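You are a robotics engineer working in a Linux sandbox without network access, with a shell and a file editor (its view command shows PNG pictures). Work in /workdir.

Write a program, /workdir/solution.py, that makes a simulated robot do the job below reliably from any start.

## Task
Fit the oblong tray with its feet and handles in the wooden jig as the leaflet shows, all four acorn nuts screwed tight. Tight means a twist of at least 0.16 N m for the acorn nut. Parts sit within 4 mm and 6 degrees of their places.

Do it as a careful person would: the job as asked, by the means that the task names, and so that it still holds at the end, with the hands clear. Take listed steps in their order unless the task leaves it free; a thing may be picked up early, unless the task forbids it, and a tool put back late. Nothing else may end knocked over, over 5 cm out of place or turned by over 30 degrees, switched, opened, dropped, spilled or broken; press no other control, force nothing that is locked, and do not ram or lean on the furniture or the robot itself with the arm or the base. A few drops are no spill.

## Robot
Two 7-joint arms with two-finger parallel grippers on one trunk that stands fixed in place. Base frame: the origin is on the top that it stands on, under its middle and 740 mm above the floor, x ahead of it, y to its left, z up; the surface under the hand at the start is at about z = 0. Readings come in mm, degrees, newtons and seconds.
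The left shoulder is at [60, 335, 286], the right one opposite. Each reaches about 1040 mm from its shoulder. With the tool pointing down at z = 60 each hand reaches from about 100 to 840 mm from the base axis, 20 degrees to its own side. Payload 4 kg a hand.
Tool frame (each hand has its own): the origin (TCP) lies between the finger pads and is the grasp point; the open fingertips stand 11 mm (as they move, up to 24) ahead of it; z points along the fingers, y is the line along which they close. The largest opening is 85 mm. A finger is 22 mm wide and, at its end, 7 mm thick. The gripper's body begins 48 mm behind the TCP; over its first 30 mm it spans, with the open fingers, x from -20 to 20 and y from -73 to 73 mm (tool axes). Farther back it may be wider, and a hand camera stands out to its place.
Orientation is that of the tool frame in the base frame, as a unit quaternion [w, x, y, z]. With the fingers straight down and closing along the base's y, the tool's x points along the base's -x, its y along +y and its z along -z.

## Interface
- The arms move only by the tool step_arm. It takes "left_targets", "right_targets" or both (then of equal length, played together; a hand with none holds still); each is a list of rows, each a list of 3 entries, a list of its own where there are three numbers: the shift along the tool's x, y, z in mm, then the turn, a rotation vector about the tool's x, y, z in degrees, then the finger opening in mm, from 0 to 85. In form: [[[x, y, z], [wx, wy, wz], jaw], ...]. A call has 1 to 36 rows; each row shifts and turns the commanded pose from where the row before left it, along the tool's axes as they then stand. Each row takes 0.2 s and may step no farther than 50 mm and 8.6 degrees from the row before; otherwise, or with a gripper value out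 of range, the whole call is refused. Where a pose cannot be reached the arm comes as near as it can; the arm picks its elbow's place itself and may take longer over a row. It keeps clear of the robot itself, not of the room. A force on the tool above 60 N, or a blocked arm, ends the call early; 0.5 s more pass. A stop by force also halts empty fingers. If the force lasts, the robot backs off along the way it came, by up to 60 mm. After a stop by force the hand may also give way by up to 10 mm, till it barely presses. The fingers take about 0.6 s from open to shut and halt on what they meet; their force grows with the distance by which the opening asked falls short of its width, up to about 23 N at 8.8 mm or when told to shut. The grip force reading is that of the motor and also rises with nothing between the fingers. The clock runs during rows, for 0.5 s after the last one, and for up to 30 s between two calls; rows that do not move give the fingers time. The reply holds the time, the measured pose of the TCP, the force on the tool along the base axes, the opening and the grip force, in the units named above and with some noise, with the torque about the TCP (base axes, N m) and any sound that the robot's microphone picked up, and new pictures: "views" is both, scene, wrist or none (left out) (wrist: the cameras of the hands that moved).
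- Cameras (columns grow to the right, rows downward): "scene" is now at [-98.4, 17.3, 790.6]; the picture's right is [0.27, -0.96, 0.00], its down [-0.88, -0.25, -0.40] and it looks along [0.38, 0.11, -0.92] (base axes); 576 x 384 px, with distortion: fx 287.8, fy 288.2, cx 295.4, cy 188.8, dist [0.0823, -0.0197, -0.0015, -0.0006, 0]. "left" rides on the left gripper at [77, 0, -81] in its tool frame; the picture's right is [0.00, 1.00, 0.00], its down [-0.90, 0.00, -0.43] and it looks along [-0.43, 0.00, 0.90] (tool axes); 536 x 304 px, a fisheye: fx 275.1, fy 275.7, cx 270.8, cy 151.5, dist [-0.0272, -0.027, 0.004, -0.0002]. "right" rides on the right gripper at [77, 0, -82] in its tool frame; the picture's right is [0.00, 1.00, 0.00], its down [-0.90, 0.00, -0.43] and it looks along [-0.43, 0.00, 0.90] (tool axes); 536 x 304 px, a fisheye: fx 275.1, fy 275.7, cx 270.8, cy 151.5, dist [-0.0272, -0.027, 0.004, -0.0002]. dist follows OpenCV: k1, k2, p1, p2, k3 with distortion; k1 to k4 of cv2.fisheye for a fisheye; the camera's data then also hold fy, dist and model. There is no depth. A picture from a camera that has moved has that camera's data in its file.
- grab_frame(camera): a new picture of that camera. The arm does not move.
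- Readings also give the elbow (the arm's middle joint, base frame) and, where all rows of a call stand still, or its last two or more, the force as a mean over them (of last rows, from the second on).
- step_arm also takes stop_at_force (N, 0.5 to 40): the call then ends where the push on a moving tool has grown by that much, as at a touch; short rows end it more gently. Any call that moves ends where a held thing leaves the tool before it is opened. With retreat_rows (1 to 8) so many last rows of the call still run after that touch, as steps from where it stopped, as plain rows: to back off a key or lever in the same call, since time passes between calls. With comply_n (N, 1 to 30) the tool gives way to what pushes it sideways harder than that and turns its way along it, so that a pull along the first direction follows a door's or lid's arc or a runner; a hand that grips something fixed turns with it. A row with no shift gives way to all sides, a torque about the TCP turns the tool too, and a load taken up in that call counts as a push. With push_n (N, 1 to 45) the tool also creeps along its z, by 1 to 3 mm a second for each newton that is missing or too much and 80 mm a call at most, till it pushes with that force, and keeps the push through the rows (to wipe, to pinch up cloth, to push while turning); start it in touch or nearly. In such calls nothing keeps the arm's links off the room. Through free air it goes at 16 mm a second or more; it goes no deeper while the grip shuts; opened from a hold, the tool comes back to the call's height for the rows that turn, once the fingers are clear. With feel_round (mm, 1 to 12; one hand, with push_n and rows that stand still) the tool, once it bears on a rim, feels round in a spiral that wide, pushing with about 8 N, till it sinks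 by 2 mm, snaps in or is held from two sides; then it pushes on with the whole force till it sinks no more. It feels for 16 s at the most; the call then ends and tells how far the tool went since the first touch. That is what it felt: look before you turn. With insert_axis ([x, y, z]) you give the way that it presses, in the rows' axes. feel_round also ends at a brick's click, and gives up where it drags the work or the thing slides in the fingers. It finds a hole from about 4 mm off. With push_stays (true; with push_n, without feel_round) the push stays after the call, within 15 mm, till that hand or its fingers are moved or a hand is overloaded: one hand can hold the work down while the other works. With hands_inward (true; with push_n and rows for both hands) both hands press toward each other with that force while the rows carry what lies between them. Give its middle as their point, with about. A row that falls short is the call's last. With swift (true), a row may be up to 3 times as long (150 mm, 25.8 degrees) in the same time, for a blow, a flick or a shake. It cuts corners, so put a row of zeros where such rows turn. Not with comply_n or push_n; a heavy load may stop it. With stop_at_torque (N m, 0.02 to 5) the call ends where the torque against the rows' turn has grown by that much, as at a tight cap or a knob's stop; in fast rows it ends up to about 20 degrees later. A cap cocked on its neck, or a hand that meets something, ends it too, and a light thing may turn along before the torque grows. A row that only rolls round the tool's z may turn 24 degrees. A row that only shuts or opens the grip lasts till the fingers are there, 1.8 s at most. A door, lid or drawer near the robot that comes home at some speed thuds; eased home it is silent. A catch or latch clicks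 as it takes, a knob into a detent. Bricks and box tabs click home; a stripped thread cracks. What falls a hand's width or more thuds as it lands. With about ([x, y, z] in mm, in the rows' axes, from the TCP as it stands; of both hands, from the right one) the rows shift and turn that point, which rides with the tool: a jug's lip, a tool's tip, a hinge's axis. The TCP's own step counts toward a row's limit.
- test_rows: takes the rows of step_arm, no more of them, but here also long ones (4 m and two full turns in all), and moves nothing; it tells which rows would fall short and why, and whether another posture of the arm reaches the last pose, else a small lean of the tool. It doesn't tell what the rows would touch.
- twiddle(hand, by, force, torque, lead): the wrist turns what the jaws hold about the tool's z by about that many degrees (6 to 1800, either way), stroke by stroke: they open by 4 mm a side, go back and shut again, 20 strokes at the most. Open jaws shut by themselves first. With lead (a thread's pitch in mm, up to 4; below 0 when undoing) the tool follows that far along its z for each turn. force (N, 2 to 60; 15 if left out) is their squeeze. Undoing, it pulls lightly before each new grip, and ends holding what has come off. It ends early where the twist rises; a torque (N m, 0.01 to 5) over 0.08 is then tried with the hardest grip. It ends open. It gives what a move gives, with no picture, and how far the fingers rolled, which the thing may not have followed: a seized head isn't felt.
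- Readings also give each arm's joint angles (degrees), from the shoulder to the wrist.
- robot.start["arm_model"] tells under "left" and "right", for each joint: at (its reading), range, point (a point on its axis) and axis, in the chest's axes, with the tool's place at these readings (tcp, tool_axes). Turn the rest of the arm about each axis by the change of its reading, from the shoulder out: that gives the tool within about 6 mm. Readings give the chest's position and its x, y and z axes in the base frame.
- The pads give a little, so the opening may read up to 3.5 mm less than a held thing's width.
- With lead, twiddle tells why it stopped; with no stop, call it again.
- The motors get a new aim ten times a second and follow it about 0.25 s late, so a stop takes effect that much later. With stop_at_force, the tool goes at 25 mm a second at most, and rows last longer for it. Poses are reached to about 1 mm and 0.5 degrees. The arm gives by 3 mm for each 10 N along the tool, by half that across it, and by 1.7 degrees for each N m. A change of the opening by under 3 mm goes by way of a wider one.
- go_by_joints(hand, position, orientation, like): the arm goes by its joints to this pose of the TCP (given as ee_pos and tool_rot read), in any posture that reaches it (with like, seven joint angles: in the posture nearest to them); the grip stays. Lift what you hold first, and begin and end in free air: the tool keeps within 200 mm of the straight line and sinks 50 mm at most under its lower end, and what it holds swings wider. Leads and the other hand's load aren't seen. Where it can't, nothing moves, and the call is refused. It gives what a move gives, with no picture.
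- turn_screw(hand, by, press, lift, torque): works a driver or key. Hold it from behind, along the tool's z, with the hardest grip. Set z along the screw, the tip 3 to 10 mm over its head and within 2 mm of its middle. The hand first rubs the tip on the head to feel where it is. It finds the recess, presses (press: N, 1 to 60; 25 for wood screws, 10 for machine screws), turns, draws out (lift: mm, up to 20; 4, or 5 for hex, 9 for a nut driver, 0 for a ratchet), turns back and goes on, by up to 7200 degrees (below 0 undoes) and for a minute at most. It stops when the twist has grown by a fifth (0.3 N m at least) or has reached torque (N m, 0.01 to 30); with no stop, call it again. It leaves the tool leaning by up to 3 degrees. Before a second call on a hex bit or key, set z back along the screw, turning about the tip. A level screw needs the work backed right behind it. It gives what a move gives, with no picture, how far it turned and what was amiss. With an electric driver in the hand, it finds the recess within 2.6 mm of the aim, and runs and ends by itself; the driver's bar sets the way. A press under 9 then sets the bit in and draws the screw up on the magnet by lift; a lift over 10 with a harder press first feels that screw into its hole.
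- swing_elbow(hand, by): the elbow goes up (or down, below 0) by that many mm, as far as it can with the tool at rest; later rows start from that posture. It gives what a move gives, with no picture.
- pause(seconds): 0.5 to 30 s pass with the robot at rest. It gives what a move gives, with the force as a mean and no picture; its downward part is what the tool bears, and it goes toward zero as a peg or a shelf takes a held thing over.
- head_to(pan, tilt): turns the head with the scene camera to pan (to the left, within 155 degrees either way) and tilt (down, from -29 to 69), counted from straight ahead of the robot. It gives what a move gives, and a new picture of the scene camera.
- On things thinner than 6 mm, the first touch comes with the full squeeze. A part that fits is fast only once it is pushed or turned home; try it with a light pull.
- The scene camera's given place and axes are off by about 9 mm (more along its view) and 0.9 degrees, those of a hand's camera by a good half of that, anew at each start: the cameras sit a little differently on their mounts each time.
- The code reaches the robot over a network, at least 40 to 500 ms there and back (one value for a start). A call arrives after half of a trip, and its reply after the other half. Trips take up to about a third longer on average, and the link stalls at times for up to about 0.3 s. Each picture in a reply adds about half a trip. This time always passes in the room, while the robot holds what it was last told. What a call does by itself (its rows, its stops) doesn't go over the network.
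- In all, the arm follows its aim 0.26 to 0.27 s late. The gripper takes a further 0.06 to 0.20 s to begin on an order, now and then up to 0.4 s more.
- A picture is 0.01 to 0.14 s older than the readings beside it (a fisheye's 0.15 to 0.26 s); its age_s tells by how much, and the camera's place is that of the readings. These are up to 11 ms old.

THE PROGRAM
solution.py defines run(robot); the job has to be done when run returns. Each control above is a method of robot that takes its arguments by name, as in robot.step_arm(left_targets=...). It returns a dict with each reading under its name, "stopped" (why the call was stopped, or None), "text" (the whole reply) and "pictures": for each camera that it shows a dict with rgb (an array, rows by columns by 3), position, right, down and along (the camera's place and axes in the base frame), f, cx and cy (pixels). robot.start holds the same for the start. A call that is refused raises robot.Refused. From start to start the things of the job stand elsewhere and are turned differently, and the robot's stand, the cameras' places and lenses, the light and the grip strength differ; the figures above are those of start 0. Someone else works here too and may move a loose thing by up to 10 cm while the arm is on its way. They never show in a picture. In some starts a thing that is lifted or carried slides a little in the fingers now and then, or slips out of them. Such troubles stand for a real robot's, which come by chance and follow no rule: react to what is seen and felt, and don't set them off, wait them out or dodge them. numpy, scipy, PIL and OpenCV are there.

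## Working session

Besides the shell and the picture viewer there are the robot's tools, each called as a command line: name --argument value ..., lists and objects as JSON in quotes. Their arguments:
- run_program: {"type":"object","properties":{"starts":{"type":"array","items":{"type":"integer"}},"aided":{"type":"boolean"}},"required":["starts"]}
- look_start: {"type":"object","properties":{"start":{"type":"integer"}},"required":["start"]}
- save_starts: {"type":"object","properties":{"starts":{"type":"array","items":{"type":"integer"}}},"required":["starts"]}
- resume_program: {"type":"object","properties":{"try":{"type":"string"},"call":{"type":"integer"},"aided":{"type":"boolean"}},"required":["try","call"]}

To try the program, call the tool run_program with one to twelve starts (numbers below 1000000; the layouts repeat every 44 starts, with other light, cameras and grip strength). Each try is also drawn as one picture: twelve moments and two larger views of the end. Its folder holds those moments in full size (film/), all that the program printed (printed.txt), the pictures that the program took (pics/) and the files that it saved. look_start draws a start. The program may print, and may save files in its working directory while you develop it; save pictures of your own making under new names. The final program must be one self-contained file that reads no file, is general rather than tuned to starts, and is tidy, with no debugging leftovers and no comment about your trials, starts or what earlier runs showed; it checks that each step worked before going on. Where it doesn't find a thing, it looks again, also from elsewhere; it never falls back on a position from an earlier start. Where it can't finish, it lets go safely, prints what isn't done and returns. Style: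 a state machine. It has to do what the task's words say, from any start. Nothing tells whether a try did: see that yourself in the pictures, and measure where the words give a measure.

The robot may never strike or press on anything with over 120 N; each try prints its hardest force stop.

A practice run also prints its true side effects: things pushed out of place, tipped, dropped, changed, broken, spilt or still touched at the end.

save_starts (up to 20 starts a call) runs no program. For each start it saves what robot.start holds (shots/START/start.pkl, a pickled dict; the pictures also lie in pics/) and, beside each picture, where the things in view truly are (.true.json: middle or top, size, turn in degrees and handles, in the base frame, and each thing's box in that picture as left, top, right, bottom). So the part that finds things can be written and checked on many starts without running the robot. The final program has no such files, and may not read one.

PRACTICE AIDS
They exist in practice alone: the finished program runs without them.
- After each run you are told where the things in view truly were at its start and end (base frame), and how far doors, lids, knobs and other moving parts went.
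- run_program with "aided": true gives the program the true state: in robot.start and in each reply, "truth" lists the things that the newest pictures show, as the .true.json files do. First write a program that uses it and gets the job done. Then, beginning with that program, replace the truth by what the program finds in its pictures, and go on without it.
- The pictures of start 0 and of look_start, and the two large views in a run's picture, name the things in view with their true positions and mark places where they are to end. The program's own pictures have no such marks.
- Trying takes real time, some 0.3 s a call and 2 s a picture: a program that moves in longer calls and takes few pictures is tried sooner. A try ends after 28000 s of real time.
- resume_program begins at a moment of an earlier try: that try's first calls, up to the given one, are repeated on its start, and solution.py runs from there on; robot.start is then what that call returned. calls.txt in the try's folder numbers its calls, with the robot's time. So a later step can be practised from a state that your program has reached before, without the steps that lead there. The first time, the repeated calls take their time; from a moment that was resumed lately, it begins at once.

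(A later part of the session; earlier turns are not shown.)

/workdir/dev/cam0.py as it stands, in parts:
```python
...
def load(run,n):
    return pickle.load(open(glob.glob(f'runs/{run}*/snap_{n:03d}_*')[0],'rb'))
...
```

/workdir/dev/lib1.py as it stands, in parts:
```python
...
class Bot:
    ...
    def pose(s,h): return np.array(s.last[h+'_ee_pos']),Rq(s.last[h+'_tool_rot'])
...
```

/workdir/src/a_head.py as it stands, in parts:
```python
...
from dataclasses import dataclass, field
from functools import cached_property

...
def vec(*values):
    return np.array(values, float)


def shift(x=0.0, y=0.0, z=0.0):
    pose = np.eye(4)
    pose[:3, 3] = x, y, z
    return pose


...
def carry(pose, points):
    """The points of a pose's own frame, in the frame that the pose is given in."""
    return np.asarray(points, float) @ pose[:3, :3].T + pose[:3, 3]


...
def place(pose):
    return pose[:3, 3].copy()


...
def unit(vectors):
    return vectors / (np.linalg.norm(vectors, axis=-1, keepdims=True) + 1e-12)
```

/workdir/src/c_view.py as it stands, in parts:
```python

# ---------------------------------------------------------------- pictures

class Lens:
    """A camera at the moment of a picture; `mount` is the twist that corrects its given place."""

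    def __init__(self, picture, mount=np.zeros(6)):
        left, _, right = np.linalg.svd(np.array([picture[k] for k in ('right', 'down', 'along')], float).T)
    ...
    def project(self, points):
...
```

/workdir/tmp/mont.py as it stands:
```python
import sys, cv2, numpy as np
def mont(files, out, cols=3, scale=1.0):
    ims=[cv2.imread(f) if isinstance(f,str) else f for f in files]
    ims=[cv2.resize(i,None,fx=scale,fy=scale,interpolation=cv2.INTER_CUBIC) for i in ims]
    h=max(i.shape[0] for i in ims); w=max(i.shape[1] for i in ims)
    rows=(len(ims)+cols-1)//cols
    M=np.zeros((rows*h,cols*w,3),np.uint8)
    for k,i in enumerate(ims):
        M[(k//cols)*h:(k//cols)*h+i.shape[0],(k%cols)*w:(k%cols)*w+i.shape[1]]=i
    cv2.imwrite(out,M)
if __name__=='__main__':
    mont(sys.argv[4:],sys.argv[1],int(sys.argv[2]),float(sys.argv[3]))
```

```bash
cd /workdir && git init -q . 2>/dev/null; mv src/c_view.py src/d_view.py
cat > src/c_body.py <<'EOF'


# ---------------------------------------------------------------- the robot's body

SIDES = ('left', 'right')
OUTWARD = {'left': 1, 'right': -1}
SHOULDER = {side: vec(60, 330 * OUTWARD[side], 286) for side in SIDES}
UPPER_ARM, FOREARM, HAND = 420.8, 314.3, 309.6
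SPAN = (256.0, 725.0)                       # from the shoulder to the wrist
JOINT_LOW = vec(-170, -120, -1, 2, -165, 14, -168)
JOINT_HIGH = vec(170, 120, 1, 144, 165, 115, 168)
DOWN = np.diag([-1.0, 1.0, -1.0, 1.0])      # the tool, pointing down and closing along y
OPEN = 85.0


def wrapped(angle, period=360.0):
    return (angle + period / 2) % period - period / 2


def wrist_of(tools):
    return tools[..., :3, 3] - HAND * tools[..., :3, 2]


def posture(side, tools):
    """Joint angles and elbow's place for tool poses, with the elbow at its highest."""
    reach = wrist_of(tools) - SHOULDER[side]
    bearing = np.arctan2(reach[..., 1], reach[..., 0])
    bend = np.arccos(np.clip((np.sum(reach ** 2, -1) - UPPER_ARM ** 2 - FOREARM ** 2) / (2 * UPPER_ARM * FOREARM), -1, 1))
    lean = (np.arctan2(np.hypot(reach[..., 0], reach[..., 1]), reach[..., 2])
            - np.arctan2(FOREARM * np.sin(bend), UPPER_ARM + FOREARM * np.cos(bend)))
    forearm = Rotation.from_euler('ZY', np.stack([bearing, lean + bend], -1)).as_matrix()
    wrist = np.swapaxes(forearm, -1, -2) @ tools[..., :3, :3]
    sign = OUTWARD[side]
    joints = np.stack([-sign * bearing, lean, 0 * lean, bend,
                       sign * np.arctan2(wrist[..., 1, 2], wrist[..., 0, 2]),
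                       np.arccos(np.clip(wrist[..., 2, 2], -1, 1)),
                       np.pi + sign * np.arctan2(wrist[..., 2, 1], -wrist[..., 2, 0])], -1)
    upper = np.stack([np.sin(lean) * np.cos(bearing), np.sin(lean) * np.sin(bearing), np.cos(lean)], -1)
    return wrapped(np.degrees(joints)), SHOULDER[side] + UPPER_ARM * upper


def finger_blocks(jaw):
    """Both fingers as blocks in the tool frame; the tips move forward as they close."""
    half = jaw / 2
    joint = np.sqrt(57.5 ** 2 - (half - 5.7) ** 2) - 77.5
    finger = [((-11, 11), (half, half + 7), (joint + 25, joint + 44.5)),
              ((-11, 11), (half, half + 12), (joint + 5, joint + 25)),
              ((-14, 14), (half, half + 31), (joint - 17, joint + 5)),
              ((-18, 18), (half + 8, max(half + 31, 60)), (-80, joint - 15))]
    return [box(xs, sign * vec(*ys), zs) for xs, ys, zs in finger for sign in (1, -1)]


def balls_in(points):
    """Balls (x, y, z, radius) that fill the bounding box of the points."""
    low, high = points.min(0), points.max(0)
    radius = max(np.min(high - low) / 2, 3.0)
    rows = [np.linspace(a + radius, b - radius, int(np.ceil((b - a) / (2 * radius) - 0.1))) if b - a > 2.2 * radius
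            else [(a + b) / 2] for a, b in zip(low, high)]
    return np.array([(*centre, 1.12 * radius) for centre in itertools.product(*rows)])


def balls_along(start, end, radius, count):
    steps = np.linspace(0, 1, count)[:, None]
    centres = np.asarray(start)[..., None, :] * (1 - steps) + np.asarray(end)[..., None, :] * steps
    return np.concatenate([centres, np.full(centres.shape[:-1] + (1,), float(radius))], -1)


def carry_balls(poses, balls):
    centres = balls[:, :3] @ np.swapaxes(poses[..., :3, :3], -1, -2) + poses[..., None, :3, 3]
    return np.concatenate([centres, np.broadcast_to(balls[:, 3:], centres.shape[:-1] + (1,))], -1)


@lru_cache(maxsize=None)
def hand_balls(jaw):
    blocks = finger_blocks(jaw) + [box((-20, 20), (-42, 42), (-105, -48)), box((-54, -20), (-18, 18), (-120, -84)),
                                   box((64, 99), (-18, 18), (-116, -82)), box((30, 83), (-45, 45), (-175, -135))]
    return np.vstack([balls_in(block) for block in blocks] + [balls_along((0, 0, -125), (0, 0, -HAND), 46, 6)])


def link_balls(side, elbow, wrist):
    return np.concatenate([balls_along(SHOULDER[side], elbow, 54, 9), balls_along(elbow, wrist, 48, 8)], -2)


TRUNK = np.vstack([balls_along((-30, 0, 115), (-110, 0, 700), 30, 16), balls_along((-55, 0, 100), (48, 0, 100), 34, 4),
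                   balls_along((0, 0, 20), (0, 0, 50), 56, 2)]
                  + [balls_along(SHOULDER[side] * (1, 1, 0), SHOULDER[side] - (0, 0, 40), 54, 7) for side in SIDES])
EOF
sed -i 's/from functools import cached_property/from functools import cached_property, lru_cache/' src/a_head.py
cat > dev/load.py <<'EOF'
import glob as _g, sys as _s, pickle, json, time
_s.path.insert(0,'/workdir/tmp')
from mont import mont
for _f in sorted(_g.glob('/workdir/src/[a-z]_*.py')): exec(compile(open(_f).read(),_f,'exec'))
np.set_printoptions(precision=2,suppress=True,linewidth=200)
def start(s): return pickle.load(open(f'/workdir/shots/{s}/start.pkl','rb'))
def snap(r,n):
    d=pickle.load(open(_g.glob(f'/workdir/runs/{r:03d}*/snap_{n:03d}_*')[0],'rb')); return d
def truth(s):
    out=[]
    for c in('scene','left','right'):
        for t in json.load(open(f'/workdir/shots/{s}/pics/000_{c}.true.json'))['things']:
            if not any(t['name']==o['name'] and np.allclose(t['centre'],o['centre'],atol=3) for o in out): out.append(t)
    return out
def tool_of(r,side):
    q=r[side+'_tool_rot']; T=shift(*r[side+'_ee_pos']); T[:3,:3]=Rotation.from_quat([*q[1:],q[0]]).as_matrix(); return T
MOUNT0={'left':vec(3.48,-11.03,-11.96,-0.43,-0.5,0.06),'right':vec(-0.9,0.1,-1.7,-0.28,0.05,-0.3),'scene':np.zeros(6)}
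EOF
cat > tmp/t1.py <<'EOF'
exec(open('dev/load.py').read())
print(len(hand_balls(45)),len(hand_balls(0)),len(hand_balls(85)))
ims=[]
for s in (0,1,4,10):
    st=start(s); p=st['pictures']['scene']; L=Lens(p); im=p['rgb'][...,::-1].copy()
    B=[TRUNK]
    for side in SIDES:
        T=tool_of(st,side); B+=[carry_balls(T,hand_balls(85)),link_balls(side,vec(*st[side+'_elbow']),wrist_of(T))]
    B=np.vstack(B); d=B[:,:3]-place(L.pose); u=unit(np.cross(d,[0.1,0.2,1])); v=unit(np.cross(d,u)); a=np.linspace(0,6.283,12,endpoint=False)
    ring=B[:,None,:3]+B[:,None,3:]*(u[:,None]*np.cos(a)[:,None]+v[:,None]*np.sin(a)[:,None])
    m=np.zeros(im.shape[:2],np.uint8)
    for r,dd in zip(L.project(ring),d):
        if unit(dd)@L.pose[:3,2]>0.35: cv2.fillConvexPoly(m,np.round(r).astype(np.int32),1)
    cv2.drawContours(im,cv2.findContours(m,cv2.RETR_LIST,cv2.CHAIN_APPROX_NONE)[0],-1,(0,0,255)); ims.append(im)
for r,n,side in ((7,0,'left'),(7,1,'left'),(14,2,'left'),(15,3,'right'),(11,1,'right')):
    d=snap(r,n); p=d['pic']
    side=min(SIDES,key=lambda s:np.linalg.norm(vec(*d['last'][s+'_ee_pos'])-p['position']))
    L=Lens(p,MOUNT0[side]); im=p['rgb'][...,::-1].copy(); T=tool_of(d['last'],side)
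    m=np.zeros(im.shape[:2],np.uint8)
    for b in finger_blocks(d['last'][side+'_gripper_width']):
        cv2.fillConvexPoly(m,cv2.convexHull(np.round(L.project(carry(T,b))).astype(np.int32)),1)
    cv2.drawContours(im,cv2.findContours(m,cv2.RETR_LIST,cv2.CHAIN_APPROX_NONE)[0],-1,(0,0,255)); ims.append(im)
mont(ims,'tmp/m.png',3,1.05)
EOF
python tmp/t1.py
```

```text
66 66 66
```

View /workdir/tmp/m.png

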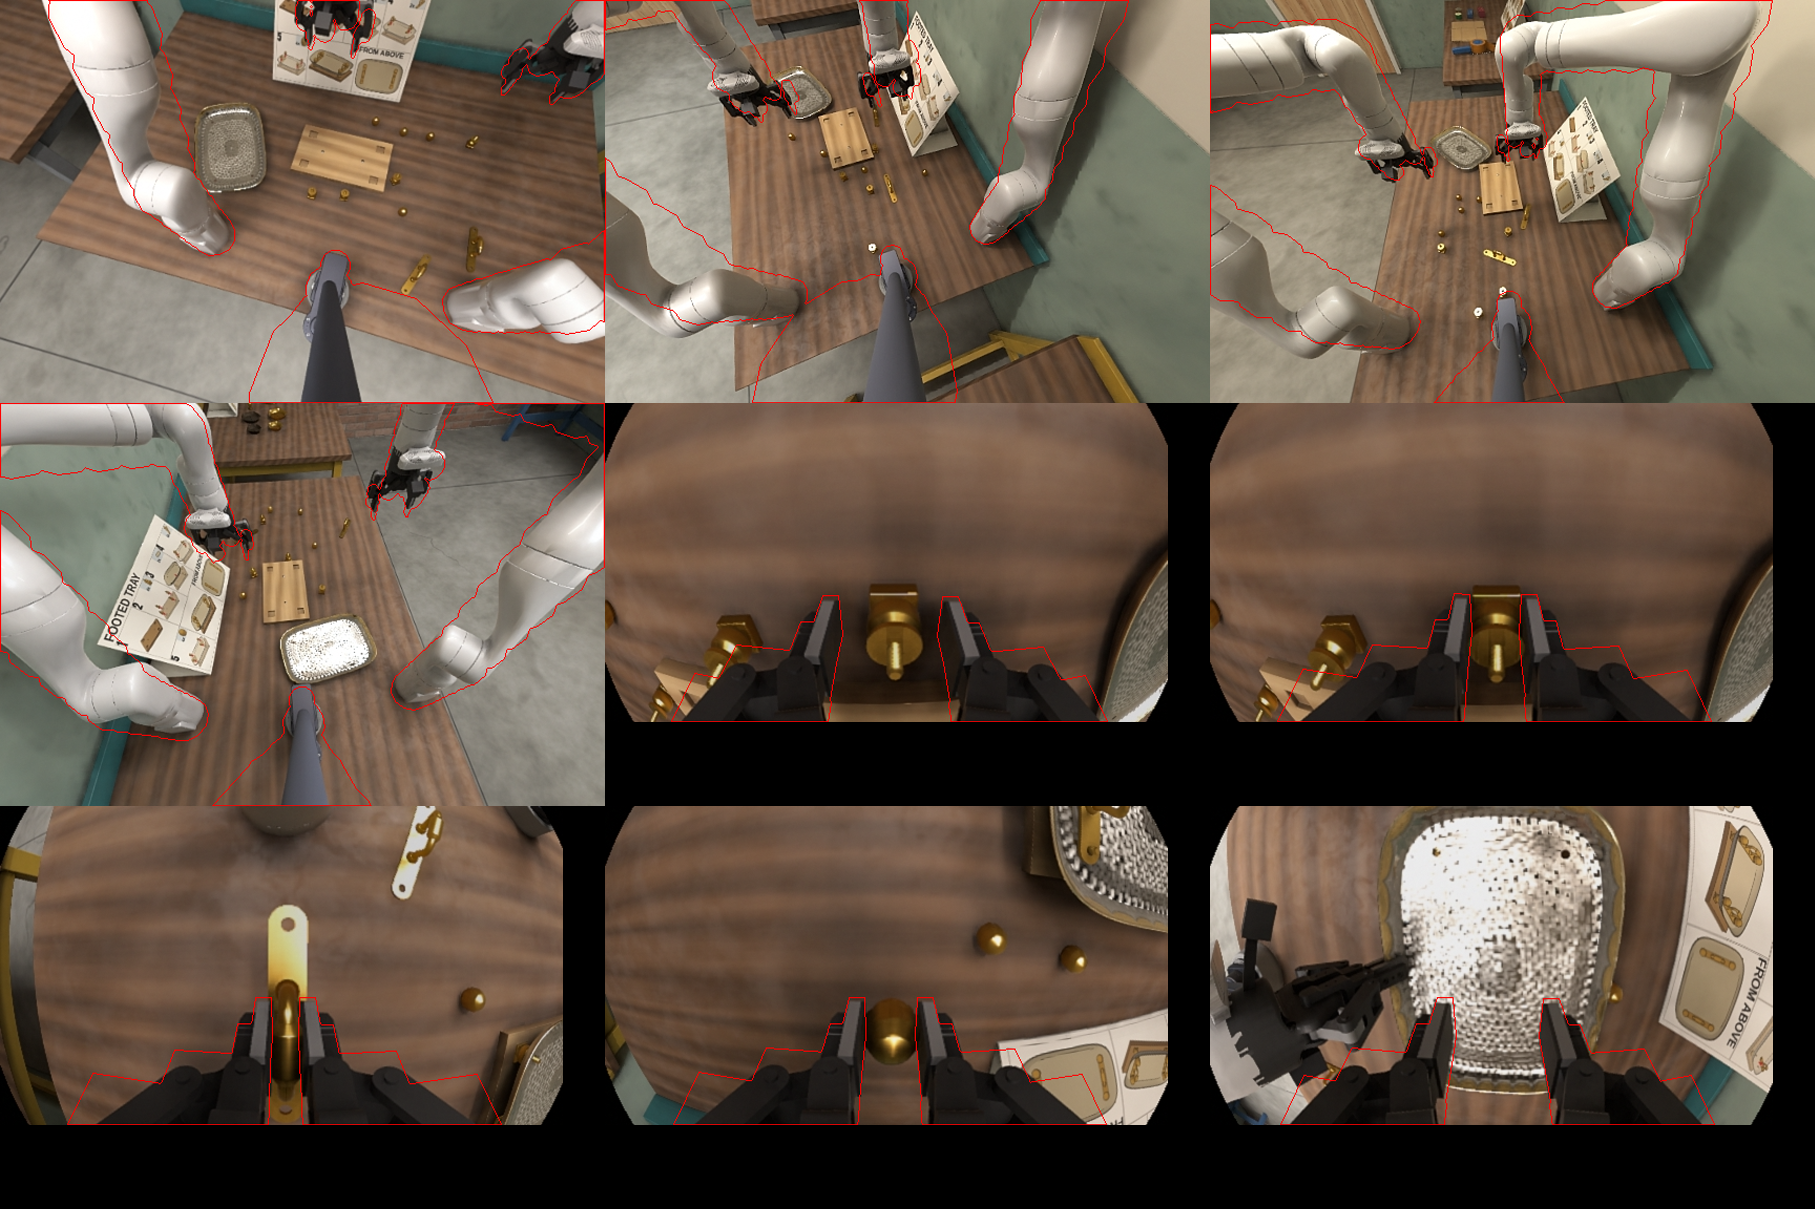

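```bash
cd /workdir && python - <<'EOF'
s=open('src/c_body.py').read()
s=s.replace("balls_along(SHOULDER[side], elbow, 54, 9)","balls_along(SHOULDER[side], elbow, 64, 9)")
s=s[:s.index("TRUNK =")]+'''TRUNK = np.vstack([balls_along((-30, 0, 115), (-95, 0, 600), 28, 14), balls_along((-55, 0, 100), (48, 0, 100), 34, 4),
                   balls_along((0, 0, 20), (0, 0, 50), 56, 2)]
                  + [balls_along(SHOULDER[side] * (1, 1, 0), SHOULDER[side], 54, 8) for side in SIDES]
                  + [np.r_[SHOULDER[side], 82] for side in SIDES])
'''
open('src/c_body.py','w').write(s)
EOF
cat > tmp/t2.py <<'EOF'
exec(open('dev/load.py').read())
# colour statistics
for s in range(0,30):
    st=start(s); row=[]
    for cam in('scene','left','right'):
        rgb=cv2.blur(st['pictures'][cam]['rgb'].astype(np.float32),(3,3))+1
        gr,bg=rgb[...,1]/rgb[...,0],rgb[...,2]/rgb[...,1]
        m=(np.abs(gr-0.74)<0.09)&(np.abs(bg-0.79)<0.12)&(rgb[...,0]>50)&(rgb[...,0]<190)
        row.append(f"{m.mean():.2f} {np.median(rgb[m],0).round()} gr {np.percentile(gr[m],[5,50,95])} bg {np.percentile(bg[m],[5,50,95])}")
    print(s,' | '.join(row))
EOF
python tmp/t2.py
```

```text
0 0.45 [113.  86.  68.] gr [0.74 0.77 0.8 ] bg [0.73 0.79 0.83] | 0.52 [124.  94.  74.] gr [0.74 0.76 0.79] bg [0.73 0.79 0.83] | 0.64 [100.  75.  58.] gr [0.72 0.75 0.79] bg [0.71 0.78 0.83]
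1 0.26 [119.  92.  71.] gr [0.73 0.76 0.81] bg [0.72 0.77 0.82] | 0.49 [125.  96.  75.] gr [0.73 0.77 0.81] bg [0.71 0.77 0.82] | 0.46 [126.  95.  72.] gr [0.72 0.75 0.79] bg [0.7  0.76 0.81]
2 0.32 [134. 101.  78.] gr [0.73 0.75 0.79] bg [0.73 0.77 0.81] | 0.44 [131. 104.  82.] gr [0.77 0.8  0.82] bg [0.75 0.79 0.82] | 0.59 [137. 106.  83.] gr [0.74 0.77 0.8 ] bg [0.73 0.78 0.82]
3 0.35 [130. 101.  76.] gr [0.75 0.78 0.81] bg [0.7  0.75 0.79] | 0.48 [151. 120.  91.] gr [0.77 0.79 0.82] bg [0.72 0.76 0.79] | 0.51 [137. 106.  79.] gr [0.75 0.78 0.81] bg [0.7  0.74 0.78]
4 0.24 [117.  90.  68.] gr [0.74 0.77 0.8 ] bg [0.69 0.75 0.79] | 0.47 [144. 108.  81.] gr [0.73 0.76 0.79] bg [0.7  0.75 0.79] | 0.47 [110.  79.  56.] gr [0.7  0.72 0.82] bg [0.67 0.71 0.75]
5 0.22 [134. 103.  78.] gr [0.74 0.77 0.82] bg [0.7  0.76 0.83] | 0.44 [128.  97.  75.] gr [0.72 0.77 0.81] bg [0.69 0.77 0.83] | 0.33 [122.  97.  75.] gr [0.78 0.8  0.83] bg [0.68 0.77 0.81]
6 0.37 [105.  79.  61.] gr [0.73 0.75 0.79] bg [0.72 0.77 0.82] | 0.49 [127.  96.  74.] gr [0.74 0.76 0.8 ] bg [0.72 0.77 0.82] | 0.61 [131.  98.  75.] gr [0.73 0.75 0.79] bg [0.72 0.77 0.81]
7 0.30 [109.  85.  67.] gr [0.76 0.78 0.82] bg [0.74 0.79 0.84] | 0.52 [131. 103.  81.] gr [0.75 0.78 0.81] bg [0.72 0.79 0.83] | 0.41 [122.  97.  77.] gr [0.76 0.79 0.82] bg [0.71 0.8  0.83]
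8 0.28 [123.  90.  66.] gr [0.71 0.74 0.78] bg [0.69 0.73 0.79] | 0.19 [141. 114.  86.] gr [0.79 0.81 0.83] bg [0.72 0.76 0.79] | 0.32 [158. 121.  90.] gr [0.74 0.77 0.8 ] bg [0.7  0.74 0.78]
9 0.15 [90. 73. 59.] gr [0.79 0.81 0.83] bg [0.73 0.81 0.84] | 0.34 [122.  98.  79.] gr [0.78 0.81 0.83] bg [0.76 0.81 0.84] | 0.12 [97. 79. 62.] gr [0.8  0.82 0.83] bg [0.71 0.79 0.82]
10 0.28 [114.  89.  71.] gr [0.76 0.78 0.81] bg [0.75 0.8  0.84] | 0.43 [123.  97.  76.] gr [0.77 0.8  0.82] bg [0.69 0.79 0.83] | 0.44 [147. 109.  83.] gr [0.71 0.74 0.77] bg [0.71 0.76 0.8 ]
11 0.21 [86. 69. 55.] gr [0.78 0.81 0.83] bg [0.75 0.8  0.84] | 0.27 [115.  94.  74.] gr [0.79 0.82 0.83] bg [0.7  0.8  0.82] | 0.13 [102.  84.  67.] gr [0.8  0.82 0.83] bg [0.69 0.8  0.82]
12 0.31 [111.  80.  59.] gr [0.69 0.72 0.78] bg [0.68 0.73 0.78] | 0.50 [134.  99.  73.] gr [0.72 0.74 0.77] bg [0.7  0.74 0.79] | 0.55 [115.  83.  60.] gr [0.7  0.72 0.75] bg [0.68 0.71 0.76]
13 0.28 [101.  80.  67.] gr [0.77 0.79 0.82] bg [0.75 0.83 0.88] | 0.45 [111.  86.  68.] gr [0.74 0.77 0.8 ] bg [0.69 0.79 0.84] | 0.55 [97. 76. 60.] gr [0.75 0.79 0.82] bg [0.69 0.79 0.84]
14 0.40 [125.  95.  75.] gr [0.73 0.76 0.79] bg [0.73 0.78 0.83] | 0.40 [127.  94.  72.] gr [0.72 0.75 0.78] bg [0.73 0.77 0.81] | 0.51 [120.  87.  68.] gr [0.71 0.73 0.77] bg [0.73 0.78 0.82]
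15 0.33 [122.  85.  63.] gr [0.66 0.69 0.82] bg [0.69 0.73 0.82] | 0.42 [162. 123.  96.] gr [0.73 0.76 0.79] bg [0.73 0.78 0.82] | 0.44 [104.  80.  63.] gr [0.75 0.78 0.81] bg [0.69 0.79 0.84]
16 0.31 [125.  96.  73.] gr [0.74 0.77 0.79] bg [0.72 0.76 0.8 ] | 0.40 [101.  75.  55.] gr [0.72 0.74 0.78] bg [0.68 0.74 0.78] | 0.60 [115.  88.  66.] gr [0.74 0.76 0.8 ] bg [0.71 0.76 0.81]
17 0.38 [116.  86.  66.] gr [0.72 0.74 0.77] bg [0.71 0.76 0.8 ] | 0.32 [117.  89.  69.] gr [0.74 0.76 0.79] bg [0.74 0.78 0.81] | 0.45 [131. 105.  85.] gr [0.79 0.81 0.83] bg [0.77 0.81 0.84]
18 0.44 [123.  91.  71.] gr [0.72 0.74 0.77] bg [0.73 0.78 0.82] | 0.44 [125.  94.  71.] gr [0.73 0.75 0.78] bg [0.72 0.75 0.79] | 0.51 [107.  78.  59.] gr [0.71 0.73 0.77] bg [0.69 0.74 0.78]
19 0.33 [119.  93.  72.] gr [0.75 0.78 0.81] bg [0.72 0.77 0.81] | 0.45 [149. 115.  88.] gr [0.75 0.77 0.8 ] bg [0.72 0.76 0.79] | 0.48 [167. 130. 103.] gr [0.75 0.78 0.82] bg [0.74 0.79 0.83]
20 0.26 [119.  93.  76.] gr [0.76 0.78 0.81] bg [0.75 0.82 0.86] | 0.43 [145. 117.  94.] gr [0.78 0.81 0.83] bg [0.75 0.8  0.84] | 0.39 [141. 110.  90.] gr [0.76 0.79 0.82] bg [0.77 0.82 0.86]
21 0.28 [117.  90.  69.] gr [0.74 0.77 0.82] bg [0.71 0.77 0.81] | 0.44 [141. 109.  83.] gr [0.75 0.78 0.82] bg [0.71 0.76 0.8 ] | 0.40 [136. 100.  75.] gr [0.71 0.74 0.79] bg [0.7  0.75 0.79]
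22 0.46 [120.  88.  66.] gr [0.71 0.73 0.77] bg [0.7  0.75 0.79] | 0.30 [122.  86.  60.] gr [0.69 0.71 0.81] bg [0.68 0.71 0.76] | 0.57 [116.  83.  60.] gr [0.7  0.73 0.75] bg [0.69 0.72 0.76]
23 0.31 [112.  87.  68.] gr [0.75 0.78 0.81] bg [0.72 0.78 0.82] | 0.51 [130. 102.  81.] gr [0.76 0.79 0.82] bg [0.73 0.79 0.83] | 0.42 [124.  95.  73.] gr [0.74 0.77 0.8 ] bg [0.69 0.78 0.82]
24 0.42 [138. 104.  76.] gr [0.73 0.76 0.79] bg [0.69 0.73 0.76] | 0.42 [155. 114.  80.] gr [0.72 0.74 0.77] bg [0.68 0.7  0.74] | 0.57 [137.  99.  71.] gr [0.71 0.73 0.76] bg [0.68 0.71 0.75]
25 0.23 [109.  79.  57.] gr [0.7  0.72 0.8 ] bg [0.68 0.72 0.78] | 0.52 [120.  93.  71.] gr [0.75 0.78 0.81] bg [0.71 0.76 0.81] | 0.42 [132.  97.  73.] gr [0.71 0.74 0.77] bg [0.7  0.75 0.79]
26 0.38 [124.  92.  67.] gr [0.72 0.74 0.78] bg [0.7  0.73 0.77] | 0.45 [105.  80.  59.] gr [0.74 0.76 0.79] bg [0.7  0.74 0.77] | 0.64 [132. 101.  75.] gr [0.74 0.76 0.79] bg [0.7  0.74 0.78]
27 0.35 [119.  89.  66.] gr [0.72 0.74 0.78] bg [0.7  0.75 0.79] | 0.42 [124.  97.  73.] gr [0.76 0.78 0.81] bg [0.71 0.75 0.78] | 0.53 [100.  79.  58.] gr [0.76 0.78 0.82] bg [0.69 0.74 0.79]
28 0.38 [107.  85.  70.] gr [0.78 0.8  0.82] bg [0.76 0.82 0.86] | 0.44 [136. 104.  81.] gr [0.74 0.76 0.79] bg [0.74 0.78 0.82] | 0.62 [134. 106.  85.] gr [0.76 0.79 0.82] bg [0.75 0.8  0.84]
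29 0.35 [148. 113.  85.] gr [0.74 0.76 0.8 ] bg [0.71 0.75 0.79] | 0.44 [145. 113.  83.] gr [0.74 0.77 0.81] bg [0.69 0.74 0.78] | 0.39 [160. 125.  94.] gr [0.75 0.78 0.81] bg [0.7  0.75 0.79]
```

```bash
cd /workdir && cat > tmp/t3.py <<'EOF'
exec(open('dev/load.py').read())
import glob
for f in sorted(glob.glob('runs/004_start0/snap*'))[::2]+sorted(glob.glob('runs/011_start0/snap*'))+sorted(glob.glob('runs/015_start0/snap*')):
    d=pickle.load(open(f,'rb')); p=d['pic']
    side=min(SIDES,key=lambda s:np.linalg.norm(vec(*d['last'][s+'_ee_pos'])-p['position']))
    rgb=cv2.blur(p['rgb'].astype(np.float32),(3,3))+1
    gr,bg=rgb[...,1]/rgb[...,0],rgb[...,2]/rgb[...,1]
    m=(np.abs(gr-0.76)<0.07)&(np.abs(bg-0.79)<0.08)&(rgb[...,0]>40)&(rgb[...,0]<190)
    j=(np.abs(gr-0.8)<0.07)&(np.abs(bg-0.64)<0.05)&(rgb[...,0]>100)
    print(f[5:],side,f"{m.mean():.2f} {np.median(rgb[m],0).round()} gr {np.median(gr[m]):.3f} bg {np.median(bg[m]):.3f}  jig {j.mean():.2f} {np.median(rgb[j],0).round()}",'finger',p['rgb'][290:300,100:140].mean((0,1)).round(),p['rgb'].mean().round())
EOF
python tmp/t3.py
```

```text
004_start0/snap_000_jigleft.pkl left 0.54 [115.  88.  70.] gr 0.765 bg 0.795  jig 0.04 [160. 122.  83.] finger [16. 14. 12.] 103.0
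004_start0/snap_002_jigleft.pkl left 0.52 [110.  84.  67.] gr 0.762 bg 0.788  jig 0.07 [150. 113.  76.] finger [15. 12. 11.] 97.0
004_start0/snap_004_jigleft.pkl left 0.54 [103.  79.  62.] gr 0.759 bg 0.791  jig 0.11 [157. 120.  82.] finger [23. 21. 20.] 96.0
004_start0/snap_006_jigleft.pkl left 0.56 [95. 72. 57.] gr 0.757 bg 0.785  jig 0.13 [151. 117.  79.] finger [22. 20. 18.] 84.0
004_start0/snap_008_jigleft.pkl left 0.57 [97. 73. 58.] gr 0.762 bg 0.787  jig 0.11 [145. 111.  76.] finger [13. 10.  8.] 87.0
004_start0/snap_010_jigleft.pkl left 0.56 [109.  85.  70.] gr 0.771 bg 0.794  jig 0.07 [138. 105.  71.] finger [11.  8.  6.] 95.0
004_start0/snap_012_tray.pkl left 0.47 [110.  84.  67.] gr 0.765 bg 0.801  jig 0.06 [167. 127.  85.] finger [19. 16. 15.] 97.0
004_start0/snap_014_tray.pkl left 0.50 [96. 73. 58.] gr 0.763 bg 0.792  jig 0.02 [130. 105.  67.] finger [16. 14. 13.] 96.0
004_start0/snap_016_tray.pkl left 0.48 [101.  76.  60.] gr 0.757 bg 0.786  jig 0.02 [133. 105.  67.] finger [17. 15. 13.] 90.0
004_start0/snap_018_tray.pkl left 0.48 [99. 75. 60.] gr 0.768 bg 0.803  jig 0.01 [114.  94.  60.] finger [14. 11.  9.] 103.0
004_start0/snap_020_jigright.pkl right 0.57 [110.  85.  69.] gr 0.771 bg 0.786  jig 0.06 [145. 111.  75.] finger [30. 28. 26.] 94.0
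004_start0/snap_022_jigright.pkl right 0.63 [102.  77.  61.] gr 0.761 bg 0.781  jig 0.06 [145. 111.  75.] finger [33. 31. 29.] 86.0
004_start0/snap_024_jigright.pkl right 0.55 [109.  82.  65.] gr 0.760 bg 0.789  jig 0.04 [167. 129.  87.] finger [40. 36. 34.] 97.0
004_start0/snap_026_jigright.pkl right 0.61 [98. 74. 58.] gr 0.763 bg 0.780  jig 0.05 [152. 116.  79.] finger [28. 25. 23.] 88.0
004_start0/snap_028_jigright.pkl right 0.53 [114.  88.  71.] gr 0.768 bg 0.792  jig 0.06 [150. 114.  77.] finger [17. 14. 11.] 98.0
004_start0/snap_030_jigright.pkl right 0.51 [116.  89.  72.] gr 0.769 bg 0.794  jig 0.06 [151. 115.  78.] finger [18. 15. 12.] 101.0
004_start0/snap_032_foot.pkl right 0.81 [95. 72. 56.] gr 0.758 bg 0.788  jig 0.00 [163. 130.  86.] finger [12.  9.  7.] 67.0
004_start0/snap_034_foot.pkl right 0.82 [96. 73. 57.] gr 0.759 bg 0.789  jig 0.00 [143. 111.  70.] finger [12.  9.  6.] 67.0
004_start0/snap_036_nut.pkl right 0.78 [93. 69. 54.] gr 0.749 bg 0.779  jig 0.01 [163. 124.  84.] finger [26. 22. 21.] 69.0
004_start0/snap_038_nut.pkl right 0.75 [93. 71. 56.] gr 0.761 bg 0.791  jig 0.00 [164. 126.  85.] finger [10.  7.  4.] 69.0
004_start0/snap_040_nut.pkl right 0.76 [91. 69. 55.] gr 0.761 bg 0.790  jig 0.00 [161. 123.  83.] finger [9. 6. 4.] 67.0
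004_start0/snap_042_handle.pkl right 0.81 [104.  79.  62.] gr 0.760 bg 0.793  jig 0.01 [171. 132.  88.] finger [19. 16. 14.] 77.0
004_start0/snap_044_handle.pkl right 0.81 [102.  77.  61.] gr 0.761 bg 0.794  jig 0.01 [146. 117.  76.] finger [16. 13. 10.] 76.0
011_start0/snap_000_tray.pkl right 0.44 [111.  85.  67.] gr 0.765 bg 0.793  jig 0.01 [116.  94.  59.] finger [23. 20. 17.] 113.0
011_start0/snap_001_tray.pkl right 0.27 [116.  89.  70.] gr 0.767 bg 0.795  jig 0.02 [122.  97.  60.] finger [21. 18. 16.] 110.0
011_start0/snap_002_tray.pkl right 0.40 [101.  76.  60.] gr 0.757 bg 0.783  jig 0.02 [113.  92.  59.] finger [21. 18. 14.] 107.0
011_start0/snap_003_own.pkl left 0.38 [119.  92.  76.] gr 0.776 bg 0.822  jig 0.04 [116.  88.  59.] finger [125.  94.  74.] 100.0
015_start0/snap_000_released.pkl right 0.55 [107.  81.  64.] gr 0.760 bg 0.792  jig 0.02 [120.  96.  61.] finger [38. 35. 32.] 94.0
015_start0/snap_001_nutpre.pkl right 0.74 [90. 68. 53.] gr 0.751 bg 0.779  jig 0.00 [126.  98.  64.] finger [20. 18. 16.] 63.0
015_start0/snap_002_nutgrip.pkl right 0.75 [87. 65. 51.] gr 0.752 bg 0.783  jig 0.00 [122.  98.  61.] finger [25. 21. 19.] 58.0
015_start0/snap_003_nutheld.pkl right 0.67 [99. 75. 58.] gr 0.753 bg 0.780  jig 0.01 [138. 110.  72.] finger [32. 28. 25.] 76.0
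015_start0/snap_004_nutover.pkl right 0.33 [97. 73. 56.] gr 0.747 bg 0.771  jig 0.01 [118.  94.  59.] finger [32. 28. 26.] 94.0
015_start0/snap_005_down.pkl right 0.31 [97. 73. 56.] gr 0.747 bg 0.770  jig 0.02 [121.  96.  61.] finger [32. 28. 26.] 95.0
```

```bash
cd /workdir && cat >> src/d_view.py <<'EOF'


def ramp(values, start, end):
    return np.clip((values - start) / (end - start), 0, 1)


def table_colour(rgb):
    """The colour of the table's wood, which is the commonest brown in the picture."""
    colours = cv2.blur(rgb.astype(np.float32), (3, 3)).reshape(-1, 3) + 1
    hues = colours[:, 1:] / colours[:, :2]
    brown = np.all((hues > 0.62) & (hues < 0.9), 1) & (colours[:, 0] > 45)
    colours, hues = colours[brown], hues[brown]
    counts, firsts, seconds = np.histogram2d(*hues.T, bins=28, range=[(0.62, 0.9)] * 2)
    row, column = np.unravel_index(np.argmax(cv2.GaussianBlur(counts, (0, 0), 1.5)), counts.shape)
    near = np.all(np.abs(hues - vec(firsts[row], seconds[column]) - 0.005) < 0.04, 1)
    return colours[near].mean(0)


class View:
    """A picture, with its colours judged against the table's and with the robot masked out."""

    def __init__(self, picture, camera, balls, blocks):
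        self.picture, self.camera = picture, camera
        self.rgb = picture['rgb'].astype(np.float32) * (TABLE_WOOD / camera.wood).astype(np.float32)
        self.refocus()
        lens = self.lens
        hidden = np.zeros(self.rgb.shape[:2], np.uint8)
        if lens.fisheye:
            hidden[:] = 1
            cv2.circle(hidden, tuple(int(c) for c in lens.centre), int(0.97 * lens.focal[0]), 0, -1)
        sight = unit(balls[:, :3] - place(lens.pose))
        across = unit(np.cross(sight, (0.1, 0.2, 1.0)))
        angles = np.linspace(0, 2 * np.pi, 12, endpoint=False)[:, None]
        rims = balls[:, None, :3] + balls[:, None, 3:] * (across[:, None] * np.cos(angles)
                                                          + np.cross(sight, across)[:, None] * np.sin(angles))
        for points in list(rims[sight @ lens.pose[:3, 2] > 0.35]) + blocks:
            cv2.fillConvexPoly(hidden, cv2.convexHull(np.round(lens.project(points)).astype(np.int32)), 1)
        self.clear = cv2.dilate(hidden, np.ones((3, 3), np.uint8)) == 0
        self.clear[[0, 1, -2, -1]] = self.clear[:, [0, 1, -2, -1]] = False

    def refocus(self):
        self.lens = Lens(self.picture, self.camera.mount)

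    @cached_property
    def tones(self):
        """How much greener, bluer and lighter than the table each pixel is, as logarithms."""
        logs = np.log((cv2.GaussianBlur(self.rgb, (0, 0), 0.6) + 4) / (TABLE_WOOD + 4).astype(np.float32))
        return logs[..., 1] - logs[..., 0], logs[..., 2] - logs[..., 1], logs[..., 1]

    def likeness(self, stuff):
        """From 0 to 1 for each pixel: how much it looks like that stuff."""
        green, blue, light = self.tones
        if stuff == 'wood':
            return ramp(np.abs(green), 0.12, 0.07) * ramp(np.abs(blue), 0.16, 0.09)
        if stuff == 'pine':
            return ramp(green, 0.14, 0.09) * ramp(blue, -0.05, -0.11) * ramp(blue, -0.4, -0.3) * ramp(light, -0.1, 0.15)
        if stuff == 'steel':
            return ramp(green, 0.07, 0.13) * ramp(blue, -0.15, -0.05)
        if stuff == 'gilt':
            return ramp(green, 0.02, 0.08) * ramp(blue, 0.02, -0.08)
        if stuff == 'paper':
            return ramp(green, 0.08, 0.15) * ramp(light, 0.25, 0.5)
        if stuff == 'brass':
            return ramp(blue, -0.25, -0.5)
        return np.maximum(ramp(blue, -0.2, -0.42), ramp(light, 0.5, 0.8))    # brass or its glare

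    def sample(self, image, points):
        """The image at the points' pixels; 0 where they aren't to be seen."""
        pixels = self.lens.project(points).astype(np.float32)
        return cv2.remap((image * self.clear).astype(np.float32), pixels[..., 0], pixels[..., 1], cv2.INTER_LINEAR)


@dataclass
class Camera:
    wood: np.ndarray
    mount: np.ndarray = field(default_factory=lambda: np.zeros(6))
EOF
python - <<'EOF'
s=open('/workdir/src/d_view.py').read()
s=s.replace("""# ---------------------------------------------------------------- pictures

""","""# ---------------------------------------------------------------- pictures

TABLE_WOOD = vec(120, 91, 71)


""")
open('/workdir/src/d_view.py','w').write(s)
EOF
cat >> dev/load.py <<'EOF'
_cams={}
def cams(s):
    if s not in _cams:
        st=start(s); _cams[s]={c:Camera(table_colour(st['pictures'][c]['rgb']),MOUNT0[c].copy() if s==0 else np.zeros(6)) for c in('scene','left','right')}
    return _cams[s]
def mkview(pic,r,name,cam):
    B=[TRUNK]; blocks=[]
    for side in SIDES:
        T=tool_of(r,side); w=min(85,max(0,r[side+'_gripper_width']))
        if side==name: blocks=[carry(T,b) for b in finger_blocks(w)]
        else: B.append(carry_balls(T,hand_balls(round(w))))
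        B.append(link_balls(side,vec(*r[side+'_elbow']),wrist_of(T)))
    return View(pic,cam,np.vstack(B),blocks)
def startview(s,name):
    st=start(s); return mkview(st['pictures'][name],st,name,cams(s)[name])
def snapview(r,n):
    d=snap(r,n); p=d['pic']
    name='scene' if p['model']!='fisheye' else min(SIDES,key=lambda s:np.linalg.norm(vec(*d['last'][s+'_ee_pos'])-p['position']))
    v=mkview(p,d['last'],name,cams(0)[name]); v.tool=tool_of(d['last'],name) if name!='scene' else None; v.truth=d.get('truth'); v.last=d['last']
    return v
EOF
cat > tmp/t4.py <<'EOF'
exec(open('dev/load.py').read())
ims=[]
for s in (0,8,9,15):
    v=startview(s,'scene'); print(cams(s))
    ims.append(np.clip(v.rgb,0,255).astype(np.uint8)[...,::-1])
    L=lambda k:(v.likeness(k)*v.clear*255).astype(np.uint8)
    ims.append(np.dstack([L('steel'),L('pine'),L('wood')//2])); ims.append(np.dstack([L('paper'),L('gilt'),L('brass')]))
mont(ims,'tmp/m.png',3,1.05)
EOF
python tmp/t4.py
```

```text
{'scene': Camera(wood=array([116.43,  89.36,  70.39], dtype=float32), mount=array([0., 0., 0., 0., 0., 0.])), 'left': Camera(wood=array([124.29,  94.49,  74.98], dtype=float32), mount=array([  3.48, -11.03, -11.96,  -0.43,  -0.5 ,   0.06])), 'right': Camera(wood=array([98.32, 73.74, 57.42], dtype=float32), mount=array([-0.9 ,  0.1 , -1.7 , -0.28,  0.05, -0.3 ]))}
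{'scene': Camera(wood=array([124.96,  92.04,  67.58], dtype=float32), mount=array([0., 0., 0., 0., 0., 0.])), 'left': Camera(wood=array([166.16, 140.53, 111.28], dtype=float32), mount=array([0., 0., 0., 0., 0., 0.])), 'right': Camera(wood=array([162.93, 125.87,  93.83], dtype=float32), mount=array([0., 0., 0., 0., 0., 0.]))}
{'scene': Camera(wood=array([99.16, 81.41, 67.08], dtype=float32), mount=array([0., 0., 0., 0., 0., 0.])), 'left': Camera(wood=array([121.91,  98.52,  80.3 ], dtype=float32), mount=array([0., 0., 0., 0., 0., 0.])), 'right': Camera(wood=array([108.04,  91.39,  75.68], dtype=float32), mount=array([0., 0., 0., 0., 0., 0.]))}
{'scene': Camera(wood=array([149.31, 126.46, 107.03], dtype=float32), mount=array([0., 0., 0., 0., 0., 0.])), 'left': Camera(wood=array([165.24, 126.9 ,  99.69], dtype=float32), mount=array([0., 0., 0., 0., 0., 0.])), 'right': Camera(wood=array([99.69, 77.23, 61.94], dtype=float32), mount=array([0., 0., 0., 0., 0., 0.]))}
```

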